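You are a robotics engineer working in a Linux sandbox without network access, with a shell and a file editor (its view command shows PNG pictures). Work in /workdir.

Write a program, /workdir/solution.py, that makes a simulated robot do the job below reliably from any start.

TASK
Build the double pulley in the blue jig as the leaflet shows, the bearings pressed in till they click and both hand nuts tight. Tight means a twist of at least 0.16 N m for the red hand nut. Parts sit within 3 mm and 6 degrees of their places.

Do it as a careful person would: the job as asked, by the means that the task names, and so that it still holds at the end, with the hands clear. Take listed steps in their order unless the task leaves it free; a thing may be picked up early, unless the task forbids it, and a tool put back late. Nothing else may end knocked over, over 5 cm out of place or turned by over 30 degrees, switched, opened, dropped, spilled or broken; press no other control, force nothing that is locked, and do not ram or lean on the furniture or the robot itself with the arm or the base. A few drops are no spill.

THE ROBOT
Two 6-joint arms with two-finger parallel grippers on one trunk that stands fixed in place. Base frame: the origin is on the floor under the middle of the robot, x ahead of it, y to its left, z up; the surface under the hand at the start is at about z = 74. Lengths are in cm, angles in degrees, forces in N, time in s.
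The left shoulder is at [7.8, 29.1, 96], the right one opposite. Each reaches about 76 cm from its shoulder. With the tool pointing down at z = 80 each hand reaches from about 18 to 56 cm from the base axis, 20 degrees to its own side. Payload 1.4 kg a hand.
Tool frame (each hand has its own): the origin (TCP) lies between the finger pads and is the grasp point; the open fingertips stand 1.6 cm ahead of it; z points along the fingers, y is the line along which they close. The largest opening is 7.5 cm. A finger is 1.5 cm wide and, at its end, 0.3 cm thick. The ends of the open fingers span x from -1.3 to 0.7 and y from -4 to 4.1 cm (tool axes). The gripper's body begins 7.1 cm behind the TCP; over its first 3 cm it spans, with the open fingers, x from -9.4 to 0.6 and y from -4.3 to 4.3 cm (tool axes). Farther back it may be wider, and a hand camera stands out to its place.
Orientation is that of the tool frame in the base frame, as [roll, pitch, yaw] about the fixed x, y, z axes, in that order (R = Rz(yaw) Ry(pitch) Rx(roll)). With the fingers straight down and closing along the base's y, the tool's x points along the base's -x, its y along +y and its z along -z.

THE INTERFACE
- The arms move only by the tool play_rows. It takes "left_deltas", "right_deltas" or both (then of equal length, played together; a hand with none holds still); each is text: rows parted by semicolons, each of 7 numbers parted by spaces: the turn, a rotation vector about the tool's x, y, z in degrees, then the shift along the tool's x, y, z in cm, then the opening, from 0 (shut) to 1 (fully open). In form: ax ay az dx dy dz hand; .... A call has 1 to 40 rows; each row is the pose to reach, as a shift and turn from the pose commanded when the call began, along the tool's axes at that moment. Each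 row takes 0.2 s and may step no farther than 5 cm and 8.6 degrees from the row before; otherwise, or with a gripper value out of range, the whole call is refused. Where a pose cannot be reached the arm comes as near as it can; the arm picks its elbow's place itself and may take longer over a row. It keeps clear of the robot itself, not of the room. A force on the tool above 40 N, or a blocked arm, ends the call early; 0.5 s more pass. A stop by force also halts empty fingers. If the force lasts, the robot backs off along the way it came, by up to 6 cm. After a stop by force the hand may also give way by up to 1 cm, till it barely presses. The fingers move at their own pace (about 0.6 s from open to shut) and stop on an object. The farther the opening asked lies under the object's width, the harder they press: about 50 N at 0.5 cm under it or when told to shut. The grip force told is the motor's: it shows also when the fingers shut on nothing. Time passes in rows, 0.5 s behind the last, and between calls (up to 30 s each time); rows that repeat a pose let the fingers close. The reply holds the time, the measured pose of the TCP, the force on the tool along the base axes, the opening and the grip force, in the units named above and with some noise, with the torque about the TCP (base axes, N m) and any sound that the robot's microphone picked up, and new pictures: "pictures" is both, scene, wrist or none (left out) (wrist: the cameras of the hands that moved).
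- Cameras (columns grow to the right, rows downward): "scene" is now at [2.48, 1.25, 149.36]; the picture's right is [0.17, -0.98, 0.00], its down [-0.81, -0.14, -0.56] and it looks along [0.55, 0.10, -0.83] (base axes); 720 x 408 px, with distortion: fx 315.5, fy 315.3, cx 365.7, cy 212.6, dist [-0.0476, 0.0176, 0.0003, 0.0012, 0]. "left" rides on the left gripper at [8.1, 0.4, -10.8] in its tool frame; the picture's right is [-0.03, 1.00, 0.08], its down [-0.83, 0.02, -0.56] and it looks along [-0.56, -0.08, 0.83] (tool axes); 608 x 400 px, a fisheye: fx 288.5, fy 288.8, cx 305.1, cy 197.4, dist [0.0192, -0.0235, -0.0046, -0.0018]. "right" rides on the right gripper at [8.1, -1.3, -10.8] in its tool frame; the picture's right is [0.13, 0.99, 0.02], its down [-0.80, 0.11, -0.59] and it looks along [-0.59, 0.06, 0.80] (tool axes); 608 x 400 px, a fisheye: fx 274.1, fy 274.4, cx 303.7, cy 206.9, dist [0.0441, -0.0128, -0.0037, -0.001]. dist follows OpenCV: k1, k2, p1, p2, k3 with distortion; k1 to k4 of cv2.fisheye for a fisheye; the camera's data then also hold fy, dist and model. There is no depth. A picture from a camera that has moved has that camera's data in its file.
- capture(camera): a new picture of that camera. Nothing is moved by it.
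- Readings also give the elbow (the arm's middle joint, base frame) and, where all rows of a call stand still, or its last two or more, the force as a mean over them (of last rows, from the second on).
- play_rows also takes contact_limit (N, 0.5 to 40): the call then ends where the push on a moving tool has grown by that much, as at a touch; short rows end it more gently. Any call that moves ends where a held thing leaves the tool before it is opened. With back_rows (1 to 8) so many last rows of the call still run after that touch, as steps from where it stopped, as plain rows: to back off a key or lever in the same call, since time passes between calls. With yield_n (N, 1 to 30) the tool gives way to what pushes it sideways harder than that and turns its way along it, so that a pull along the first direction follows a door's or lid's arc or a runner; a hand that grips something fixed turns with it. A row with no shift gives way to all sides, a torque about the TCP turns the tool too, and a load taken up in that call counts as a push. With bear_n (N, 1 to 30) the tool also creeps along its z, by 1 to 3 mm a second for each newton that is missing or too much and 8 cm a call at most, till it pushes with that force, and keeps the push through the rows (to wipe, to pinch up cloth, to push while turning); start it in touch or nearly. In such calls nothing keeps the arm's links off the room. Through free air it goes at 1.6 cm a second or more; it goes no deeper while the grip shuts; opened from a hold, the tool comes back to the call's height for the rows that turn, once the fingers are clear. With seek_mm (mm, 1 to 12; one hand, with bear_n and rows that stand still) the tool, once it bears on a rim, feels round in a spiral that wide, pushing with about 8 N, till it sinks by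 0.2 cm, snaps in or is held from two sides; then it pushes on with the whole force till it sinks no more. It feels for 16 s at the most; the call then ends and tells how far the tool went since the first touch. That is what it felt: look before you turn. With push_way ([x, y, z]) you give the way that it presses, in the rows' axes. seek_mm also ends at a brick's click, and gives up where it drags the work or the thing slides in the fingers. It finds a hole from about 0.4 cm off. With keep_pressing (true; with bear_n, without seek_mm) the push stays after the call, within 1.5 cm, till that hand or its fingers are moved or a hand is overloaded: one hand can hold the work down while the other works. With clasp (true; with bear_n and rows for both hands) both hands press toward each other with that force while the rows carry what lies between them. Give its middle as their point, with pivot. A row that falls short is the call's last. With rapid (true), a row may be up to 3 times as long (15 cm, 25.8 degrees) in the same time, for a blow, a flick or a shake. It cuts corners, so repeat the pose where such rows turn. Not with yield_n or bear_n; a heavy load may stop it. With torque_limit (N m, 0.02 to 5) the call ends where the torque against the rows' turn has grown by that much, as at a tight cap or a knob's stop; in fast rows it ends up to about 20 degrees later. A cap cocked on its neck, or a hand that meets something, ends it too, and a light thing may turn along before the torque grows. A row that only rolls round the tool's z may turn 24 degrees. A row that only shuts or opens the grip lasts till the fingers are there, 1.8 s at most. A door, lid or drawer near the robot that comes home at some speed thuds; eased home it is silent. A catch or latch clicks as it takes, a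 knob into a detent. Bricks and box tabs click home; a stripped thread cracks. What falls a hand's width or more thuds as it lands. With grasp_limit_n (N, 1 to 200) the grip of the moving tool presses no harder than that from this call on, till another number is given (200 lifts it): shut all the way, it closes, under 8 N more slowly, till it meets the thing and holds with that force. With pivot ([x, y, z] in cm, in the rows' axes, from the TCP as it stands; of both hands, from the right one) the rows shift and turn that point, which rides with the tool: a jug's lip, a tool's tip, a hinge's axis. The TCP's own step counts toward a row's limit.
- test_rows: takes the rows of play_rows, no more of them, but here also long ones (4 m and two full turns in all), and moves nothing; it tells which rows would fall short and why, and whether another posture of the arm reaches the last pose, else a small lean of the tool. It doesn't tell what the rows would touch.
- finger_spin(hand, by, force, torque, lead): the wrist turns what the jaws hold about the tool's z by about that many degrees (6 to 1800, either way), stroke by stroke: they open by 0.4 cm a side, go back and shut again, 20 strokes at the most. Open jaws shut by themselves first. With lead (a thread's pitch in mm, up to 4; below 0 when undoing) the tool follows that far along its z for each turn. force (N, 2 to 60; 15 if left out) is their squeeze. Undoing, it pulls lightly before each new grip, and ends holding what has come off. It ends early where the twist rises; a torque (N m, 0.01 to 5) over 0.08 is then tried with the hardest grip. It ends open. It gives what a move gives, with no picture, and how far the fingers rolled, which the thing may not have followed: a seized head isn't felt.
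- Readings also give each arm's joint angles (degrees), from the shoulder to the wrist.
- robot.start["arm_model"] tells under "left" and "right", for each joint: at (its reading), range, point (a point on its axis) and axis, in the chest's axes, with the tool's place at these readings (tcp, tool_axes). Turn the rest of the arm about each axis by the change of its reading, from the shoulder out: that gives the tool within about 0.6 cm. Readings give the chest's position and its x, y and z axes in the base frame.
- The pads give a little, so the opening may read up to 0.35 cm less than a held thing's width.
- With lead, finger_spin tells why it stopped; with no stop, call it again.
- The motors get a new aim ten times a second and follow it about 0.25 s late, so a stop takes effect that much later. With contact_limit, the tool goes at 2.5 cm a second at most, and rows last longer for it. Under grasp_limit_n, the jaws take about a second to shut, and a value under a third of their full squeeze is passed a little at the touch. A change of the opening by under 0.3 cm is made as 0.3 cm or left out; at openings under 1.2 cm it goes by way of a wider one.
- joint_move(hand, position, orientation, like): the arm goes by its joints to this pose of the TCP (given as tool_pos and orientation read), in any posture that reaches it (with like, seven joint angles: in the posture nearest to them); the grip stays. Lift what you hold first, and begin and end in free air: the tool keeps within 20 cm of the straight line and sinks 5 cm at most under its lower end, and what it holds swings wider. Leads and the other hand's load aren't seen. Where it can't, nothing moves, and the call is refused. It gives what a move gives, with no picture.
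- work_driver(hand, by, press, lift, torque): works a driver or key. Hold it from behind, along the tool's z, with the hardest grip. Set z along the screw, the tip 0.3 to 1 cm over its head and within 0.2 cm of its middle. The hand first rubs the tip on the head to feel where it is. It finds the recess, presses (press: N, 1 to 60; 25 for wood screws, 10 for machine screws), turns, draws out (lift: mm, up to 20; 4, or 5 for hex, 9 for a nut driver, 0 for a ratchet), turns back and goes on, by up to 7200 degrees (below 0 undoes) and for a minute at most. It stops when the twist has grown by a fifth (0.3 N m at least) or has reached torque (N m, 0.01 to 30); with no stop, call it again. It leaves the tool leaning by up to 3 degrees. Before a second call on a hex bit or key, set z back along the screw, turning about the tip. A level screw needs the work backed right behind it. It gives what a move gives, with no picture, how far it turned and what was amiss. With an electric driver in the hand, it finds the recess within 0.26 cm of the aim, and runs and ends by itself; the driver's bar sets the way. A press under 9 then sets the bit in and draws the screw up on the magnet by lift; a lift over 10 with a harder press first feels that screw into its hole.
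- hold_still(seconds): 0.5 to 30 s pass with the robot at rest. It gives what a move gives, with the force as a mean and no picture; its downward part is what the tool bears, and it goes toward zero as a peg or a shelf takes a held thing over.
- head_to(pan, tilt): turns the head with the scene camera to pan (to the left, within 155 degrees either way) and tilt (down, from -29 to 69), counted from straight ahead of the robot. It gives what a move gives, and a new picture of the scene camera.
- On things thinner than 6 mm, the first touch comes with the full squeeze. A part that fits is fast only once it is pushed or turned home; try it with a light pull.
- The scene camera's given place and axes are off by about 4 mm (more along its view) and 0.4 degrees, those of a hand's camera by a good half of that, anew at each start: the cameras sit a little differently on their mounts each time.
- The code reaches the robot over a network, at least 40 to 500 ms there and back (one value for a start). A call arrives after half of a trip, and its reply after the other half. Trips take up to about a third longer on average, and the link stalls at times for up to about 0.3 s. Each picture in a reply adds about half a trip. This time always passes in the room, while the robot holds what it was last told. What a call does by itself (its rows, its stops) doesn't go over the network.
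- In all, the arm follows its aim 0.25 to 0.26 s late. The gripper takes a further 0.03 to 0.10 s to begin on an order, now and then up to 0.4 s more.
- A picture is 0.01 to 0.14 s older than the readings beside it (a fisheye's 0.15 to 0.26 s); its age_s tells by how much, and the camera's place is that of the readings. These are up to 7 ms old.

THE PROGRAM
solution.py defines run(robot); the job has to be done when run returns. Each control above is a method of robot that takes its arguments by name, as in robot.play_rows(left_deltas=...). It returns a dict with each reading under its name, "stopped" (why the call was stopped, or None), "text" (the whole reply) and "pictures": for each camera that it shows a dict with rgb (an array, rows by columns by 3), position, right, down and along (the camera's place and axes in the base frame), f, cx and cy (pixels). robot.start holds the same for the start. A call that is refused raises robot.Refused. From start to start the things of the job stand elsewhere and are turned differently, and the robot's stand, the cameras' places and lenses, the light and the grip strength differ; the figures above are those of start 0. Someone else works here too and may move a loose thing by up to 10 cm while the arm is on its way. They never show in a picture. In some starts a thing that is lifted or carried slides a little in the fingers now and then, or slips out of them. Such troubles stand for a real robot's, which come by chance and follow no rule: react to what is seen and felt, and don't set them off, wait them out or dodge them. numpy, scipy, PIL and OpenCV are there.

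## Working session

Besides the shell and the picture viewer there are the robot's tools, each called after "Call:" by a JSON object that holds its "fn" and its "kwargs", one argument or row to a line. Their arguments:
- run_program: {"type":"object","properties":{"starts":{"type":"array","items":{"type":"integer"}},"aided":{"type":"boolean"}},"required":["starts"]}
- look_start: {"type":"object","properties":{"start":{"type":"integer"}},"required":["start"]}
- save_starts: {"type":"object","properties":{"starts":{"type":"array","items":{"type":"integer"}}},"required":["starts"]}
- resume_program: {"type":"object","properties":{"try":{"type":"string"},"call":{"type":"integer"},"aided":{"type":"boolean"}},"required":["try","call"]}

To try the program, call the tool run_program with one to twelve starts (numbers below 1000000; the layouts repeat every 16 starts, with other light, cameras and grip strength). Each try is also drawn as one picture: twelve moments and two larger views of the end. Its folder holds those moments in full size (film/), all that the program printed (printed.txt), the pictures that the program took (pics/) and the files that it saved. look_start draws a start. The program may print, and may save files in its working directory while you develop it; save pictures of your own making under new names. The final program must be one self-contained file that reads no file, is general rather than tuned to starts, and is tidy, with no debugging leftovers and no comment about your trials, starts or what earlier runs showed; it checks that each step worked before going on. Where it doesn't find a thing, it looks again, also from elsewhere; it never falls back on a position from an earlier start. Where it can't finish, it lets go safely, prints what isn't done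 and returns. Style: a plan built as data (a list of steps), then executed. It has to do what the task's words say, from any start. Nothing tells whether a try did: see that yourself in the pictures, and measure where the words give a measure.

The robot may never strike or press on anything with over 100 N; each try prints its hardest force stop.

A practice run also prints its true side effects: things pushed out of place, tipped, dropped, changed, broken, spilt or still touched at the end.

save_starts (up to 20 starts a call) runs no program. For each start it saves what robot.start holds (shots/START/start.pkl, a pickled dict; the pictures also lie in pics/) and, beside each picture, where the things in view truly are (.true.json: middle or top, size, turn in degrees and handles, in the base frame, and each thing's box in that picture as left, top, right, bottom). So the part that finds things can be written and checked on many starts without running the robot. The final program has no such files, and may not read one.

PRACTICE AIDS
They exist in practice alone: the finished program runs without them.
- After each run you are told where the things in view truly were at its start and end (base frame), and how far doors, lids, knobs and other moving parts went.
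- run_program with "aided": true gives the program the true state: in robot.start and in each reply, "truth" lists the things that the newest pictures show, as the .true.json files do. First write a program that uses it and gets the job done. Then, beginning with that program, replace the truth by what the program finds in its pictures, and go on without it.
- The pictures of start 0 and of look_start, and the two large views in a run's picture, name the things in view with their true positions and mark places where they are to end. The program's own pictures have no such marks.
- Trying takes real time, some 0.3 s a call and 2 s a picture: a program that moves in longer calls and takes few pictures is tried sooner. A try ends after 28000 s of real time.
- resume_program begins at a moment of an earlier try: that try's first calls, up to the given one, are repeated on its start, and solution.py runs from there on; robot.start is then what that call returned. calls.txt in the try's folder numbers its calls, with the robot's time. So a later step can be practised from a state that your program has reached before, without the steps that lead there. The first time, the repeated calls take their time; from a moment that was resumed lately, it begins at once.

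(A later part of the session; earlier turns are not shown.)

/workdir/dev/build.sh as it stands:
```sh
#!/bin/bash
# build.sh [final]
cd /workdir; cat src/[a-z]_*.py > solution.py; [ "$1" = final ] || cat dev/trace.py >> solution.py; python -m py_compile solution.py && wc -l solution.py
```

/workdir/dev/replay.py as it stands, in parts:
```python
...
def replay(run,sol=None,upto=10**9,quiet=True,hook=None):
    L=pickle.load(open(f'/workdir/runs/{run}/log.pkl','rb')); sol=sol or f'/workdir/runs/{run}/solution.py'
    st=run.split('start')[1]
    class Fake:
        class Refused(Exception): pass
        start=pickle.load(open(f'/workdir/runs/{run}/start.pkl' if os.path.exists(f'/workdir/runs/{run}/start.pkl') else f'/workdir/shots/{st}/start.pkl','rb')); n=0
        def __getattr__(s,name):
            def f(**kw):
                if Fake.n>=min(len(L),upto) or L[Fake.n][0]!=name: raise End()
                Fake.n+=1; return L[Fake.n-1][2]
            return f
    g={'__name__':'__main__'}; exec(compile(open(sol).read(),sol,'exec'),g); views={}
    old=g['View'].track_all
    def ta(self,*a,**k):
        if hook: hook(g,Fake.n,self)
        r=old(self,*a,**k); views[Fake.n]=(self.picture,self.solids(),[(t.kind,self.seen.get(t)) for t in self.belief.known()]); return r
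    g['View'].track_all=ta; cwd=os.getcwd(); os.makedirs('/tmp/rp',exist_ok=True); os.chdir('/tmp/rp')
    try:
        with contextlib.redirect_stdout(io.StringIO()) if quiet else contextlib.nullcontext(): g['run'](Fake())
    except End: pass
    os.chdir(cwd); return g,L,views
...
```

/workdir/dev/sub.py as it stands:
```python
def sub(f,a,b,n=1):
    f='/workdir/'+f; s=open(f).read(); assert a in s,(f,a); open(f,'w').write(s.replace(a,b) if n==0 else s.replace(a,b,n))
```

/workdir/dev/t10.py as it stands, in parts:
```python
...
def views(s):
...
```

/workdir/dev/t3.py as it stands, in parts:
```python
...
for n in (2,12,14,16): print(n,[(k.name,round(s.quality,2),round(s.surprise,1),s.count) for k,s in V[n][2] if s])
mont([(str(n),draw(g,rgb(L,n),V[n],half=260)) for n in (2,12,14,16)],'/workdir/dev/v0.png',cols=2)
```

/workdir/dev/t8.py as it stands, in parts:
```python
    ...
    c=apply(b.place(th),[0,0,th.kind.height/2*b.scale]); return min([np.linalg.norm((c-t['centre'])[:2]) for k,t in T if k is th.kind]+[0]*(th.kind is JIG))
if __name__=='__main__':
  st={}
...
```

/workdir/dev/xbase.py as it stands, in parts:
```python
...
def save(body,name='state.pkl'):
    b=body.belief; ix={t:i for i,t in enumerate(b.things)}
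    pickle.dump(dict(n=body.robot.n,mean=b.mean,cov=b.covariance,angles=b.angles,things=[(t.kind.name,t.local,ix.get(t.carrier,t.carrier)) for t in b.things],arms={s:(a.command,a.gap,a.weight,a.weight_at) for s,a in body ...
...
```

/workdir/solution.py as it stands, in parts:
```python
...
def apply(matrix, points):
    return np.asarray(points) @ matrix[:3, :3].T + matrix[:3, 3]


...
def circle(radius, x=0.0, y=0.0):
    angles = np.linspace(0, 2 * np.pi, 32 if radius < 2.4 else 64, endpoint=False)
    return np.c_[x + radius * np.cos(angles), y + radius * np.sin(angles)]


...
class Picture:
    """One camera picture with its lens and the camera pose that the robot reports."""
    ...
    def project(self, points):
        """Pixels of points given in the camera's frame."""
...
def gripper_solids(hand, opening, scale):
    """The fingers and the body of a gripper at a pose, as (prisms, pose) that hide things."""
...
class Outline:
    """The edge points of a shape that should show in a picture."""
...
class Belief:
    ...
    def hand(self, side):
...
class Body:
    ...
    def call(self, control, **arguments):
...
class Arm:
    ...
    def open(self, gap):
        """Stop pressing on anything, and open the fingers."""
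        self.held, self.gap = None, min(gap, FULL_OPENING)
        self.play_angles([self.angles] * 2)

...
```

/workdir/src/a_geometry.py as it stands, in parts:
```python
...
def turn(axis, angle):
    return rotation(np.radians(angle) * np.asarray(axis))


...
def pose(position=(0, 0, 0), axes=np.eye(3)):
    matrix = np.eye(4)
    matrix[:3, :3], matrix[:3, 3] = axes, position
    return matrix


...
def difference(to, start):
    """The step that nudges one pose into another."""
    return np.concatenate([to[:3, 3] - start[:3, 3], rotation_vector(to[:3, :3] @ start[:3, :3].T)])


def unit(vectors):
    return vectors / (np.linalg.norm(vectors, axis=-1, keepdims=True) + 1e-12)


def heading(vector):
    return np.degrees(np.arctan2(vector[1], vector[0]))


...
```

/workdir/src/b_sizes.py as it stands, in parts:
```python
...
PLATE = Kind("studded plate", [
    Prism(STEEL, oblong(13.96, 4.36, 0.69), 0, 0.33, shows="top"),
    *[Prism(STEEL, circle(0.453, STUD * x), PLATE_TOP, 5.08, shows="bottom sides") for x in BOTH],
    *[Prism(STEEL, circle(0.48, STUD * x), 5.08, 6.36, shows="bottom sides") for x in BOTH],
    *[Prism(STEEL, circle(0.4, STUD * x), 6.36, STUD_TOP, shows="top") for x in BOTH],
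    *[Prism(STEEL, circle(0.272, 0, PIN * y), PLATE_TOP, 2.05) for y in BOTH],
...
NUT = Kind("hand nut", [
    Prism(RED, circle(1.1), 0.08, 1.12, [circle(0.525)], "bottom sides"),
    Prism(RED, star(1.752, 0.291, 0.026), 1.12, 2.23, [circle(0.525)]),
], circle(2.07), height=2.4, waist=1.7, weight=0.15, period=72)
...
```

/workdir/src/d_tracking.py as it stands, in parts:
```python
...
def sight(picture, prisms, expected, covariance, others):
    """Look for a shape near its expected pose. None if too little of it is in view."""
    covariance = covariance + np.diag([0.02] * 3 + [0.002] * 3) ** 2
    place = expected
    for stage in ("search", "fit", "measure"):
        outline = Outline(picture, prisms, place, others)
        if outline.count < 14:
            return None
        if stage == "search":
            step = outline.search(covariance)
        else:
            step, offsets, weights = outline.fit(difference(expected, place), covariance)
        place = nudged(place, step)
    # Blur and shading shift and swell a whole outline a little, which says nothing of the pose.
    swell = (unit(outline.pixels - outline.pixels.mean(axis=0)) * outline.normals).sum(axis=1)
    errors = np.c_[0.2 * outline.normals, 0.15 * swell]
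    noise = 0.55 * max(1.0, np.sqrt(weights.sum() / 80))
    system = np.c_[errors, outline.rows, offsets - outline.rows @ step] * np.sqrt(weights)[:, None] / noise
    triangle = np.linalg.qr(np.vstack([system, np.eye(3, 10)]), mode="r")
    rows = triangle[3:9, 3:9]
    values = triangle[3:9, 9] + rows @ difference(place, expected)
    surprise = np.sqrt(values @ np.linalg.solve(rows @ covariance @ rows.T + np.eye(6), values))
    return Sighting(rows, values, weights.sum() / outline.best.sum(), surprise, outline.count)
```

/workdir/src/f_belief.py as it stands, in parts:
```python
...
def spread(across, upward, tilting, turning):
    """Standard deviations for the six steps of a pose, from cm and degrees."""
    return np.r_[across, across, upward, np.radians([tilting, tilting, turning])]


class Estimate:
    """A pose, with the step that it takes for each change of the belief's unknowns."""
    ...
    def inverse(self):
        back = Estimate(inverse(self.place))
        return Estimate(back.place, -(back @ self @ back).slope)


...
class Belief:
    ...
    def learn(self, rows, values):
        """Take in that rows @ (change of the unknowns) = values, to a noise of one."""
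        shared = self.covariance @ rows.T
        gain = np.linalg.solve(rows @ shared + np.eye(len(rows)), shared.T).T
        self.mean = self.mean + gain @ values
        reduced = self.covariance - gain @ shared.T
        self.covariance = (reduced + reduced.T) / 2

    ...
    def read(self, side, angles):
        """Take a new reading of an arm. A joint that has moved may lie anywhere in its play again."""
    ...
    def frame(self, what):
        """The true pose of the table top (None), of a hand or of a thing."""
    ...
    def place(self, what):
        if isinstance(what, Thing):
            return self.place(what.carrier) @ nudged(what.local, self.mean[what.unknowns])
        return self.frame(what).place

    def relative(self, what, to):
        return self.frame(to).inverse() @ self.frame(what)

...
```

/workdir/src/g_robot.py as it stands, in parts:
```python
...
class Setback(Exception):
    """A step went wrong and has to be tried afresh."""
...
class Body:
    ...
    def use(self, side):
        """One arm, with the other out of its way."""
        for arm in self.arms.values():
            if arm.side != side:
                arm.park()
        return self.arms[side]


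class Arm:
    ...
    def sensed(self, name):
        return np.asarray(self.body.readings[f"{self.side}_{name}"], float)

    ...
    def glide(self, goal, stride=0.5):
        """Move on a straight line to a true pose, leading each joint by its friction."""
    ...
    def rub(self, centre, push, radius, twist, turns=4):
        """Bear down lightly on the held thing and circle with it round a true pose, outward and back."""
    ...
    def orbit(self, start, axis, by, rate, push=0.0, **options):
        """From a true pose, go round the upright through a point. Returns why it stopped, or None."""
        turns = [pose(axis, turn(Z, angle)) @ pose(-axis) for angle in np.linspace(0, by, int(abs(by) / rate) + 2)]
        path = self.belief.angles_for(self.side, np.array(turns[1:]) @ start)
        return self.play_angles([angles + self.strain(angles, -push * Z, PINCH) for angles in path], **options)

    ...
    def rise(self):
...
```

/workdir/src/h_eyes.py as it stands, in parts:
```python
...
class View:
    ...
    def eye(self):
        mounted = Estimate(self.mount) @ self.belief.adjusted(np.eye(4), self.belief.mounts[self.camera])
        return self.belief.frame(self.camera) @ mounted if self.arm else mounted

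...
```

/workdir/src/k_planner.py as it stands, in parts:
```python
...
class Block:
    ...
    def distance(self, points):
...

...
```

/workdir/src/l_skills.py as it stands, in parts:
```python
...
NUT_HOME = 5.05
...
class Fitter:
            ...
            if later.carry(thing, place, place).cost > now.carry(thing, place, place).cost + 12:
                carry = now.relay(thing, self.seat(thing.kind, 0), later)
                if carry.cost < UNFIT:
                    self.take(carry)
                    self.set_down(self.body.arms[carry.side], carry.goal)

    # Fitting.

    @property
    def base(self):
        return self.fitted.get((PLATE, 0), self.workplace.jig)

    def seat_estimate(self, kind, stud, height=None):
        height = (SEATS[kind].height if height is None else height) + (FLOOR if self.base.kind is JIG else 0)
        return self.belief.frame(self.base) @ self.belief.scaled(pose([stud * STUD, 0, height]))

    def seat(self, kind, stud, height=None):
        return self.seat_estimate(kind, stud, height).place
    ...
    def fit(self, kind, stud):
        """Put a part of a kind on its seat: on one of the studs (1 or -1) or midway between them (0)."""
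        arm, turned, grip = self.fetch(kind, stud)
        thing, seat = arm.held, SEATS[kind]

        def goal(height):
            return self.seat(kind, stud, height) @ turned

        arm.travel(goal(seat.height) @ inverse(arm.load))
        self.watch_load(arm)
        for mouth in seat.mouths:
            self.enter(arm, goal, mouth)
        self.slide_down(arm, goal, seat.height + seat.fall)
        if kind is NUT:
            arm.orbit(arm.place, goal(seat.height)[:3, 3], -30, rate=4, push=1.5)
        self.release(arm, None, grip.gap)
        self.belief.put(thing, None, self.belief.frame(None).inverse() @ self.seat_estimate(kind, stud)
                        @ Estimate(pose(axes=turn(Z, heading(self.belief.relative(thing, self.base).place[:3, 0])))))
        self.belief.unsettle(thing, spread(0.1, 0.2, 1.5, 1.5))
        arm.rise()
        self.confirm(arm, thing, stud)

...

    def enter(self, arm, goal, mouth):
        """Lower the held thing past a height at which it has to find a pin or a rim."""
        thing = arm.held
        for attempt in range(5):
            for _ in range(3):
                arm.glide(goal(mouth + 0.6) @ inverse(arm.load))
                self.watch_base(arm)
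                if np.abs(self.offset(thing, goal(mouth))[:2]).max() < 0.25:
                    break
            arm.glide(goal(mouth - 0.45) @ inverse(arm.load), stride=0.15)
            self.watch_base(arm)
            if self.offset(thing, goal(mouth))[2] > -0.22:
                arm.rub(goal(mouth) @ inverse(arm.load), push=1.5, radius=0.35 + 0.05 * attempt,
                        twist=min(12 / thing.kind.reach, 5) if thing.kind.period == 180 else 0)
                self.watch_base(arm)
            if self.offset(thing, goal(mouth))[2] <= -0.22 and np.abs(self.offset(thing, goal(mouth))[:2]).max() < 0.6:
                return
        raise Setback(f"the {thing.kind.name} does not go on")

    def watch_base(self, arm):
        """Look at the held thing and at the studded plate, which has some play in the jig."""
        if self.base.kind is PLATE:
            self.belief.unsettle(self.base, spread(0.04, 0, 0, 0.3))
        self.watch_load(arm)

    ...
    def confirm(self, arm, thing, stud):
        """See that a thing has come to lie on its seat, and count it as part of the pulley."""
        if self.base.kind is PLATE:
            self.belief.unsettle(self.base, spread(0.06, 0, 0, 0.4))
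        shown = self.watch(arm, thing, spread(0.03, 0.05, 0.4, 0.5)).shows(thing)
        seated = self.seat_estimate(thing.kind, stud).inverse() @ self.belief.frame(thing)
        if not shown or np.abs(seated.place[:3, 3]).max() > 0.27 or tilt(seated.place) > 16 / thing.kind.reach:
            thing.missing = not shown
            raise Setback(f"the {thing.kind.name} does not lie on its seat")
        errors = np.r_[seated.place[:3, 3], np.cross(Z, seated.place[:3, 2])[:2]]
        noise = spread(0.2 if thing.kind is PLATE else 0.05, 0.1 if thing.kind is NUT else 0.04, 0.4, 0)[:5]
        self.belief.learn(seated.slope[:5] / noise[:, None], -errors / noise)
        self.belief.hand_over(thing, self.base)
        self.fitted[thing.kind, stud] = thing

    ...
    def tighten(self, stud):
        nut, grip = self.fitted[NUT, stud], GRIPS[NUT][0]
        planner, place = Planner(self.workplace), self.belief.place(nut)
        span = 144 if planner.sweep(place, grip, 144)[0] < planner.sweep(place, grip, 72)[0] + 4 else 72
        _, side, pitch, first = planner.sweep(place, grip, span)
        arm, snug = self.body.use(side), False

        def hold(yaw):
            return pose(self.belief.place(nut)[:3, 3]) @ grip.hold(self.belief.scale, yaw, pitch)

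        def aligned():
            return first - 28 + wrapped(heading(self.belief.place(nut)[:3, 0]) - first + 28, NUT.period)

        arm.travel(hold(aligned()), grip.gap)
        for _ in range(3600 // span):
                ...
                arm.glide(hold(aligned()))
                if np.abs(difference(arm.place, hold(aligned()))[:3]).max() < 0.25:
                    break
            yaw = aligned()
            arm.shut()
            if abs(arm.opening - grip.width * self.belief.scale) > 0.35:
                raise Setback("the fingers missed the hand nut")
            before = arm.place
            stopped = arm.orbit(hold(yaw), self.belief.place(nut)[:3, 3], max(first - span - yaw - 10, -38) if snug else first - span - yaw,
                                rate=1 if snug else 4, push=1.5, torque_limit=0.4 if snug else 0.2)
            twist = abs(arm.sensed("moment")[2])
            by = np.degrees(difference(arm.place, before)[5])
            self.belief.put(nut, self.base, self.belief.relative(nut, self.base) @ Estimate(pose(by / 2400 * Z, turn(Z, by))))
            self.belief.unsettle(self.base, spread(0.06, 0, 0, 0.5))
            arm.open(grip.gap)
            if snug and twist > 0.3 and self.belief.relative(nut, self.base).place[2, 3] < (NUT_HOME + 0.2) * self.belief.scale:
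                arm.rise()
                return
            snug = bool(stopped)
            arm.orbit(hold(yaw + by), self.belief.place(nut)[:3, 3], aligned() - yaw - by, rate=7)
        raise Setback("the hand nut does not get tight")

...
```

```bash
cd /workdir && ls runs/025_start4/pics | head -12; ls runs/025_start4/pics | wc -l; sed -n '175,182p' runs/025_start4/calls.txt | cut -c1-150; du -sh runs; df -h /workdir | tail -1
```

```text
000_left.json
000_left.png
000_right.json
000_right.png
000_scene.json
000_scene.png
005_scene.json
005_scene.png
006_scene.json
006_scene.png
009_left.json
009_left.png
374
175 336.5 s capture
176 343.2 s play_rows
177 343.4 s capture
178 347.0 s play_rows
179 347.1 s capture
180 349.3 s play_rows
181 349.5 s capture
182 351.3 s play_rows
1.1G	runs
/dev/vda        252G  2.7G   79G   4% /
```

```bash
cd /workdir && cat > dev/ov.py <<'E'
"""ov.py run kind|all call... : crops around a thing with the believed edges"""
import sys,pickle,json,glob,numpy as np,cv2
from PIL import Image
sys.path.insert(0,'/workdir')
import solution as S
K={k.name:k for k in [S.JIG,*S.PARTS]}
def load(run,n):
    f=glob.glob(f'/workdir/runs/{run}/pics/{n:03d}_*.png')[0]; d=json.load(open(f[:-4]+'.json')); d['rgb']=np.array(Image.open(f))[...,:3]; return d
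def crop(run,views,n,kind,size=400,half=None,draw=True):
    d=load(run,n); P=S.Picture(d); cam,things,hand=views[n] if n in views else (None,[],None)
    sel=[t for t in things if kind in t[0] and t[1][2,3]>0]
    if sel:
        t=min(sel,key=lambda t:np.linalg.norm(t[1][:3,3]*hand[2]-S.apply(hand[0],S.PINCH)) if hand else 0); c=P.project(S.apply(t[1],[0,0,K[t[0]].height/2]))
        h=half or max(45,1.5*K[t[0]].reach*P.focal[0]/np.linalg.norm(t[1][:3,3]))
    else: c=np.array(d['rgb'].shape[1::-1])/2; h=half or 220
    s=size/2/h; M=np.array([[s,0,size/2-s*c[0]],[0,s,size/2-s*c[1]]])
    im=cv2.warpAffine(d['rgb'],M,(size,size),flags=cv2.INTER_CUBIC)
    for t in things if draw else []:
        others=[(K[o[0]].prisms,o[1]) for o in things if o is not t]+(S.gripper_solids(*hand) if hand else [])
        O=S.Outline(P,K[t[0]].prisms,t[1],others)
        if O.count:
            for p in O.pixels[::2]@M[:,:2].T+M[:,2]: cv2.circle(im,tuple(np.int32(p*16)),16,(0,255,0),-1,cv2.LINE_AA,4)
    if d['rgb'].shape[1]==608: im=np.ascontiguousarray(im[::-1,::-1])
    cv2.putText(im,f'{run[-7:]} {n}',(3,14),0,0.5,(255,255,0),1); return im
def grid(ims,cols=3,out='/workdir/dev/v0.png'):
    cols=min(cols,len(ims))
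    while len(ims)%cols: ims.append(ims[0]*0)
    Image.fromarray(np.vstack([np.hstack(ims[i:i+cols]) for i in range(0,len(ims),cols)])).save(out)
if __name__=='__main__':
    run,kind=sys.argv[1:3]; _,views,_=pickle.load(open(f'/workdir/runs/{run}/log.pkl','rb'))
    grid([crop(run,views,int(n.strip('-')),kind,draw=not n.endswith('-')) for n in sys.argv[3:]])
E
python dev/ov.py 025_start4 bear 177 181 185 190 192 196
```

```text
Traceback (most recent call last):
  File "/workdir/dev/ov.py", line 31, in <module>
    grid([crop(run,views,int(n.strip('-')),kind,draw=not n.endswith('-')) for n in sys.argv[3:]])
          ~~~~^^^^^^^^^^^^^^^^^^^^^^^^^^^^^^^^^^^^^^^^^^^^^^^^^^^^^^^^^^^
  File "/workdir/dev/ov.py", line 10, in crop
    d=load(run,n); P=S.Picture(d); cam,things,hand=views[n] if n in views else (None,[],None)
  File "/workdir/dev/ov.py", line 8, in load
    f=glob.glob(f'/workdir/runs/{run}/pics/{n:03d}_*.png')[0]; d=json.load(open(f[:-4]+'.json')); d['rgb']=np.array(Image.open(f))[...,:3]; return d
      ~~~~~~~~~~~~~~~~~~~~~~~~~~~~~~~~~~~~~~~~~~~~~~~~~~~~^^^
IndexError: list index out of range
```

```bash
cd /workdir && ls runs/025_start4/pics | grep png | sed -n '80,90p'; python - <<'E'
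import pickle
log,_,_=pickle.load(open('runs/025_start4/log.pkl','rb'))
print(log[176][2]['text']); print(log[176][2]['pictures']['right'].keys())
print(sum(len(l[2]['pictures']) for l in log if isinstance(l[2],dict)))
E
```

```text
200_right.png
202_right.png
204_right.png
208_right.png
210_right.png
212_right.png
214_right.png
216_right.png
218_right.png
221_right.png
224_right.png
taken
dict_keys(['position', 'right', 'down', 'along', 'f', 'cx', 'cy', 'fy', 'dist', 'model', 'age_s'])
184
```

```bash
cd /workdir && sed -i 's/{n:03d}_\*/{n-1:03d}_*/' dev/ov.py && python dev/ov.py 025_start4 bear 177 181 185 190 192 196
```

```text
Traceback (most recent call last):
  File "/workdir/dev/ov.py", line 31, in <module>
    grid([crop(run,views,int(n.strip('-')),kind,draw=not n.endswith('-')) for n in sys.argv[3:]])
          ~~~~^^^^^^^^^^^^^^^^^^^^^^^^^^^^^^^^^^^^^^^^^^^^^^^^^^^^^^^^^^^
  File "/workdir/dev/ov.py", line 10, in crop
    d=load(run,n); P=S.Picture(d); cam,things,hand=views[n] if n in views else (None,[],None)
  File "/workdir/dev/ov.py", line 8, in load
    f=glob.glob(f'/workdir/runs/{run}/pics/{n-1:03d}_*.png')[0]; d=json.load(open(f[:-4]+'.json')); d['rgb']=np.array(Image.open(f))[...,:3]; return d
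      ~~~~~~~~~~~~~~~~~~~~~~~~~~~~~~~~~~~~~~~~~~~~~~~~~~~~~~^^^
IndexError: list index out of range
```

```bash
cd /workdir && ls runs/025_start4/pics | grep png | sed -n '1,14p' | tr '\n' ' '; grep capture runs/025_start4/calls.txt | head -9 | tr '\n' ' '; head -8 runs/025_start4/calls.txt
```

```text
000_left.png 000_right.png 000_scene.png 005_scene.png 006_scene.png 009_left.png 012_left.png 016_right.png 019_right.png 022_right.png 024_right.png 027_right.png 029_right.png 031_right.png 5 12.9 s capture 7 24.6 s capture 9 29.8 s capture 12 40.1 s capture 14 46.3 s capture 16 55.6 s capture 18 58.9 s capture 20 62.9 s capture 22 65.0 s capture 1 3.6 s play_rows
2 7.7 s play_rows
3 11.3 s play_rows
4 12.7 s head_to
5 12.9 s capture
6 24.5 s play_rows
7 24.6 s capture
8 29.6 s play_rows
```

```bash
cd /workdir && python - <<'E'
import sys; sys.path.insert(0,'dev')
from sub import sub
sub('dev/ov.py',"""def load(run,n):
    f=glob.glob(f'/workdir/runs/{run}/pics/{n-1:03d}_*.png')[0];""","""import functools
@functools.cache
def logs(run): return pickle.load(open(f'/workdir/runs/{run}/log.pkl','rb'))
@functools.cache
def files(run):
    fs=sorted(glob.glob(f'/workdir/runs/{run}/pics/*.png'),key=lambda f:int(f.split('/')[-1].split('_')[0]))[3:]
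    return dict(zip([i+1 for i,l in enumerate(l for l in logs(run)[0] if isinstance(l[2],dict)) for _ in l[2]['pictures']],fs))
def load(run,n):
    f=files(run)[n];""")
E
python dev/ov.py 025_start4 bear 177 181 185 190 192 196
```

```text
(no output)
```

View /workdir/dev/v0.png

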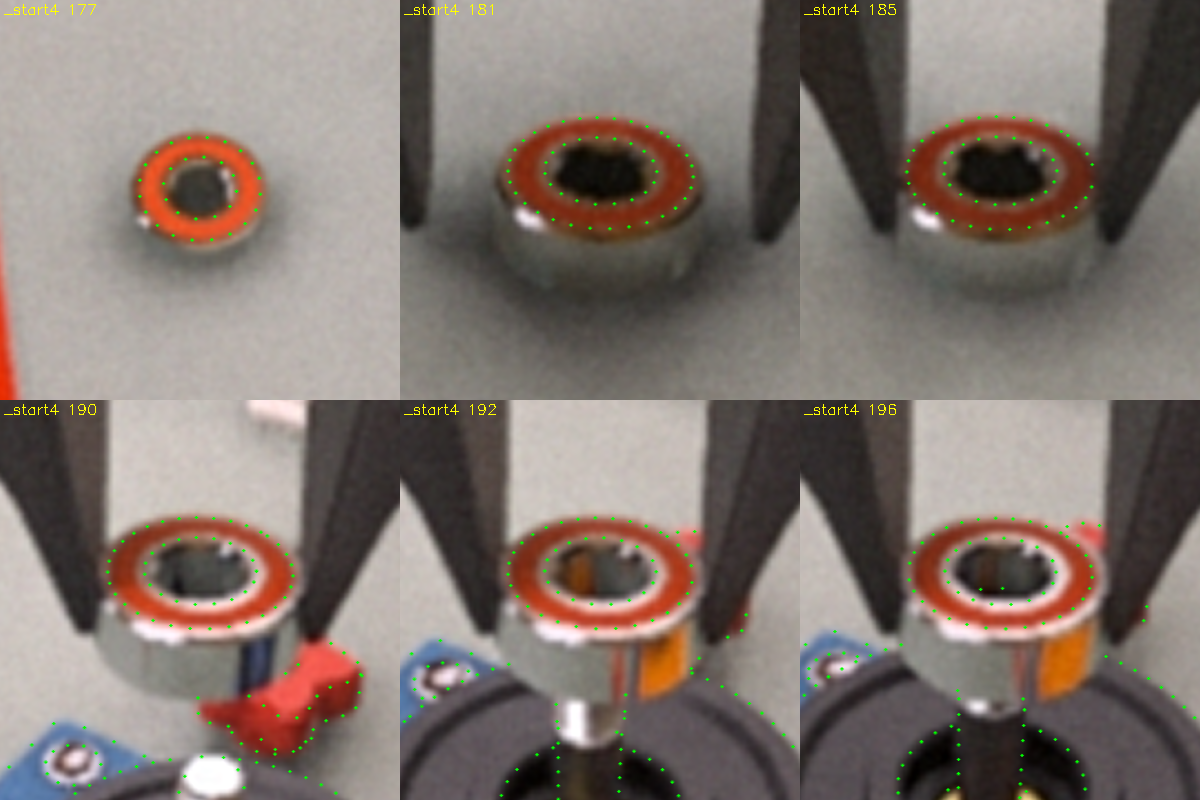

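```bash
cd /workdir && awk '$1>=14 && $1<=377' runs/025_start6/trace.txt | grep -E "grasp|slide_do|confirm" | sed -E 's/ +/ /g; s/base\[[^]]*\] y[^ ]* //; s/TRUE.*//' | cut -c1-90
```

```text
23 grasp l stud1 q0.80/1.1/272 t0.3 pinch[-3.31 3.19 3.04] op0.86 F1 
42 slide_do l stud1 q0.61/1.2/331 t0.2 pinch[-2.86 3.49 3.06] op0.87 F-1 
45 confirm l stud1 q0.65/2.0/292 t1.0 pinch[-2.92 3.44 10.49] op3.97 F0 
53 grasp l guar2 q0.72/1.2/130 t0.8 pinch[-0.09 -0.05 3.25] op1.27 F1 
64 slide_do l guar2 q0.83/2.0/118 t0.1 pinch[-0.17 0.01 3.30] op1.26 F-0 
67 confirm l guar2 q0.86/1.6/133 t0.8 pinch[-0.15 0.18 9.84] op3.46 F-1 
75 grasp l bush4 q0.59/1.7/127 t0.8 pinch[-0.01 0.02 1.73] op1.58 F0 
86 slide_do l bush4 q0.50/2.8/105 t0.3 pinch[-0.05 0.00 1.79] op1.57 F-0 
89 confirm l bush4 q0.68/1.0/106 t0.1 pinch[0.01 -0.04 10.03] op3.47 F1 
97 grasp l bush9 q0.74/1.0/128 t0.7 pinch[0.06 0.00 1.63] op1.61 F0 
108 slide_do l bush9 q0.49/5.8/112 t0.5 pinch[-0.07 0.06 1.62] op1.61 F-1 
111 confirm l bush9 q0.64/0.8/103 t0.6 pinch[-0.14 -0.04 10.03] op3.51 F0 
119 grasp l whee5 q0.69/1.8/315 t0.2 pinch[-0.14 0.03 1.01] op6.67 F0 
134 slide_do l whee5 q0.50/1.8/298 t0.1 pinch[-0.12 0.03 1.04] op6.67 F-1 
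137 confirm l whee5 q0.67/0.8/231 t0.0 pinch[-0.24 -0.05 9.00] op7.50 F-2 
150 grasp r whee10 q0.61/0.5/340 t0.1 pinch[-0.20 0.00 1.20] op6.70 F0 
165 slide_do r whee10 q0.48/1.3/322 t0.2 pinch[-0.39 0.05 1.21] op6.70 F0 
168 confirm r whee10 q0.63/1.1/247 t1.6 pinch[-0.47 -0.13 9.44] op7.50 F1 
177 grasp l bear6 q0.60/3.3/95 t0.5 pinch[-0.03 0.00 1.01] op2.35 F1 
190 slide_do l bear6 q0.66/1.8/73 t0.2 pinch[-0.16 -0.01 1.11] op2.35 F-0 
193 confirm l bear6 q0.80/0.4/57 t0.3 pinch[-0.10 0.09 7.66] op3.95 F-1 
203 grasp l bear11 q0.56/1.3/74 t0.6 pinch[-0.02 0.05 1.02] op2.36 F0 
214 slide_do l bear11 q0.59/2.2/72 t0.1 pinch[-0.12 0.03 1.14] op2.36 F0 
217 confirm l bear11 q0.80/2.6/47 t9.0 pinch[-0.45 -0.01 7.79] op3.96 F-0 
256 grasp l spac12 q0.71/1.6/81 t0.5 pinch[0.06 -0.04 0.95] op1.68 F1 
267 slide_do l spac12 q0.77/2.1/55 t1.0 pinch[0.10 -0.00 0.90] op1.69 F0 
270 confirm l spac12 q0.83/2.2/67 t2.2 pinch[-0.09 -0.03 6.60] op3.49 F-1 
278 grasp l spac7 q0.60/2.0/81 t0.6 pinch[0.01 -0.02 1.01] op1.68 F-0 
289 slide_do l spac7 q0.67/2.4/56 t0.8 pinch[0.05 -0.01 1.04] op1.68 F-0 
292 confirm l spac7 q0.82/1.5/62 t1.6 pinch[0.09 0.22 6.80] op3.48 F-1 
306 grasp r dril3 q0.51/0.5/185 t0.3 pinch[0.05 0.04 0.96] op4.19 F1 
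319 slide_do r dril3 q0.70/1.1/166 t0.4 pinch[0.13 0.01 1.08] op4.19 F-2 
322 confirm r dril3 q0.74/0.9/135 t1.0 pinch[-0.16 0.19 5.91] op5.69 F-0 
336 grasp l hand8 q0.60/0.4/192 t0.3 pinch[0.01 -0.05 1.82] op3.82 F1 
347 slide_do l hand8 q0.59/1.7/191 t0.8 pinch[0.02 -0.05 1.80] op3.82 F2 
351 confirm l hand8 q0.69/1.9/193 t1.0 pinch[0.07 0.01 4.52] op6.02 F0 
362 grasp r hand13 q0.58/1.4/217 t0.5 pinch[-0.03 0.06 1.96] op3.81 F-1 
373 slide_do r hand13 q0.51/3.1/221 t0.6 pinch[0.02 -0.06 1.97] op3.81 F1 
377 confirm r hand13 q0.70/0.6/209 t0.3 pinch[-0.01 0.03 4.58] op6.01 F1 
```

```bash
cd /workdir/dev && python - <<'E'
from sub import sub
sub('src/d_tracking.py','''    # Blur and shading shift and swell a whole outline a little, which says nothing of the pose.
    swell = (unit(outline.pixels - outline.pixels.mean(axis=0)) * outline.normals).sum(axis=1)
    errors = np.c_[0.2 * outline.normals, 0.15 * swell]
''','''    # Blur and shading shift and swell a whole outline a little, so a small one's size tells nothing of its distance.
    radii, small = outline.pixels - outline.pixels.mean(axis=0), max(prism.radius for prism in prisms) < 1.5
    errors = np.c_[0.2 * outline.normals, (2.0 if small else 0.2) * (unit(radii) * outline.normals).sum(axis=1),
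                   (0.3 if small else 0.0) * (radii * outline.normals).sum(axis=1)]
''')
sub('src/d_tracking.py','''np.eye(3, 10)]), mode="r")
    rows = triangle[3:9, 3:9]
    values = triangle[3:9, 9] +''','''np.eye(4, 11)]), mode="r")
    rows = triangle[4:10, 4:10]
    values = triangle[4:10, 10] +''')
sub('src/f_belief.py','''    @property
    def scale(self):''','''    def settle(self, estimate, deviations):
        """Take in that a pose is no shift and no turn, to within these deviations."""
        self.learn(estimate.slope / deviations[:, None], -difference(estimate.place, np.eye(4)) / deviations)

    @property
    def scale(self):''')
sub('src/l_skills.py','''        for mouth in seat.mouths:
            self.enter(arm, goal, mouth)
''','''        for mouth in seat.mouths:
            self.enter(arm, goal, mouth, np.clip(mouth - seat.height, 0.45, 1.0))
''')
s=open('/workdir/src/l_skills.py').read()
a=s.index('    def enter(self'); b=s.index('    def watch_base(')
s=s[:a]+'''    def enter(self, arm, goal, mouth, depth):
        """Lower the held thing so deep past a height at which it has to find a pin or a rim."""
        thing = arm.held

        def passed():
            self.watch_base(arm)
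            offset = self.offset(thing, goal(mouth))
            return offset[2] < -depth / 2 and np.abs(offset[:2]).max() < 0.6

        for attempt in range(4):
            for _ in range(3):
                arm.glide(goal(mouth + 0.6) @ inverse(arm.load))
                self.watch_base(arm)
                if np.abs(self.offset(thing, goal(mouth))[:2]).max() < 0.25:
                    break
            arm.glide(goal(mouth - depth) @ inverse(arm.load), stride=0.15)
            if passed():
                return
            if abs(self.offset(thing, goal(mouth))[2]) < depth / 2:
                resting = self.seat_estimate(thing.kind, 0, mouth - 0.04).inverse() @ self.belief.frame(thing)
                self.belief.settle(resting, spread(np.inf, 0.08, np.inf, np.inf))
            arm.rub(goal(mouth + 0.45 - depth) @ inverse(arm.load), push=1.5, radius=0.35 + 0.07 * attempt,
                    twist=min(12 / thing.kind.reach, 5) if thing.kind.period == 180 else 0)
            if passed():
                return
        raise Setback(f"the {thing.kind.name} does not go on")

'''+s[b:]
open('/workdir/src/l_skills.py','w').write(s)
sub('src/l_skills.py','''        errors = np.r_[seated.place[:3, 3], np.cross(Z, seated.place[:3, 2])[:2]]
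        noise = spread(0.2 if thing.kind is PLATE else 0.05, 0.1 if thing.kind is NUT else 0.04, 0.4, 0)[:5]
        self.belief.learn(seated.slope[:5] / noise[:, None], -errors / noise)
''','''        self.belief.settle(seated @ Estimate(pose(axes=turn(Z, -heading(seated.place[:3, 0])))),
                           spread(0.2 if thing.kind is PLATE else 0.05, 0.1 if thing.kind is NUT else 0.04, 0.4, np.inf))
''')
sub('src/l_skills.py','''        arm, snug = self.body.use(side), False
''','''        arm, stops = self.body.use(side), 0
''')
sub('src/l_skills.py','''            stopped = arm.orbit(hold(yaw), self.belief.place(nut)[:3, 3], max(first - span - yaw - 10, -38) if snug else first - span - yaw,
                                rate=1 if snug else 4, push=1.5, torque_limit=0.4 if snug else 0.2)
            twist = abs(arm.sensed("moment")[2])
''','''            stroke, rate, torque = (-38, 1, 0.4) if stops else (first - span - yaw, 4, 0.2)
            stopped = arm.orbit(hold(yaw), self.belief.place(nut)[:3, 3], stroke, rate, push=1.5, torque_limit=torque)
            stops = stops + 1 if stopped and "torque" in stopped else 0
''')
sub('src/l_skills.py','''            if snug and twist > 0.3 and self.belief.relative(nut, self.base).place[2, 3] < (NUT_HOME + 0.2) * self.belief.scale:
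                arm.rise()
                return
            snug = bool(stopped)
''','''            if stops == 3:
                arm.rise()
                if self.belief.relative(nut, self.base).place[2, 3] > (NUT_HOME + 0.25) * self.belief.scale:
                    raise Setback("the hand nut jams above the plate")
                return
''')
E
cd .. && dev/build.sh
```

```text
1895 solution.py
```

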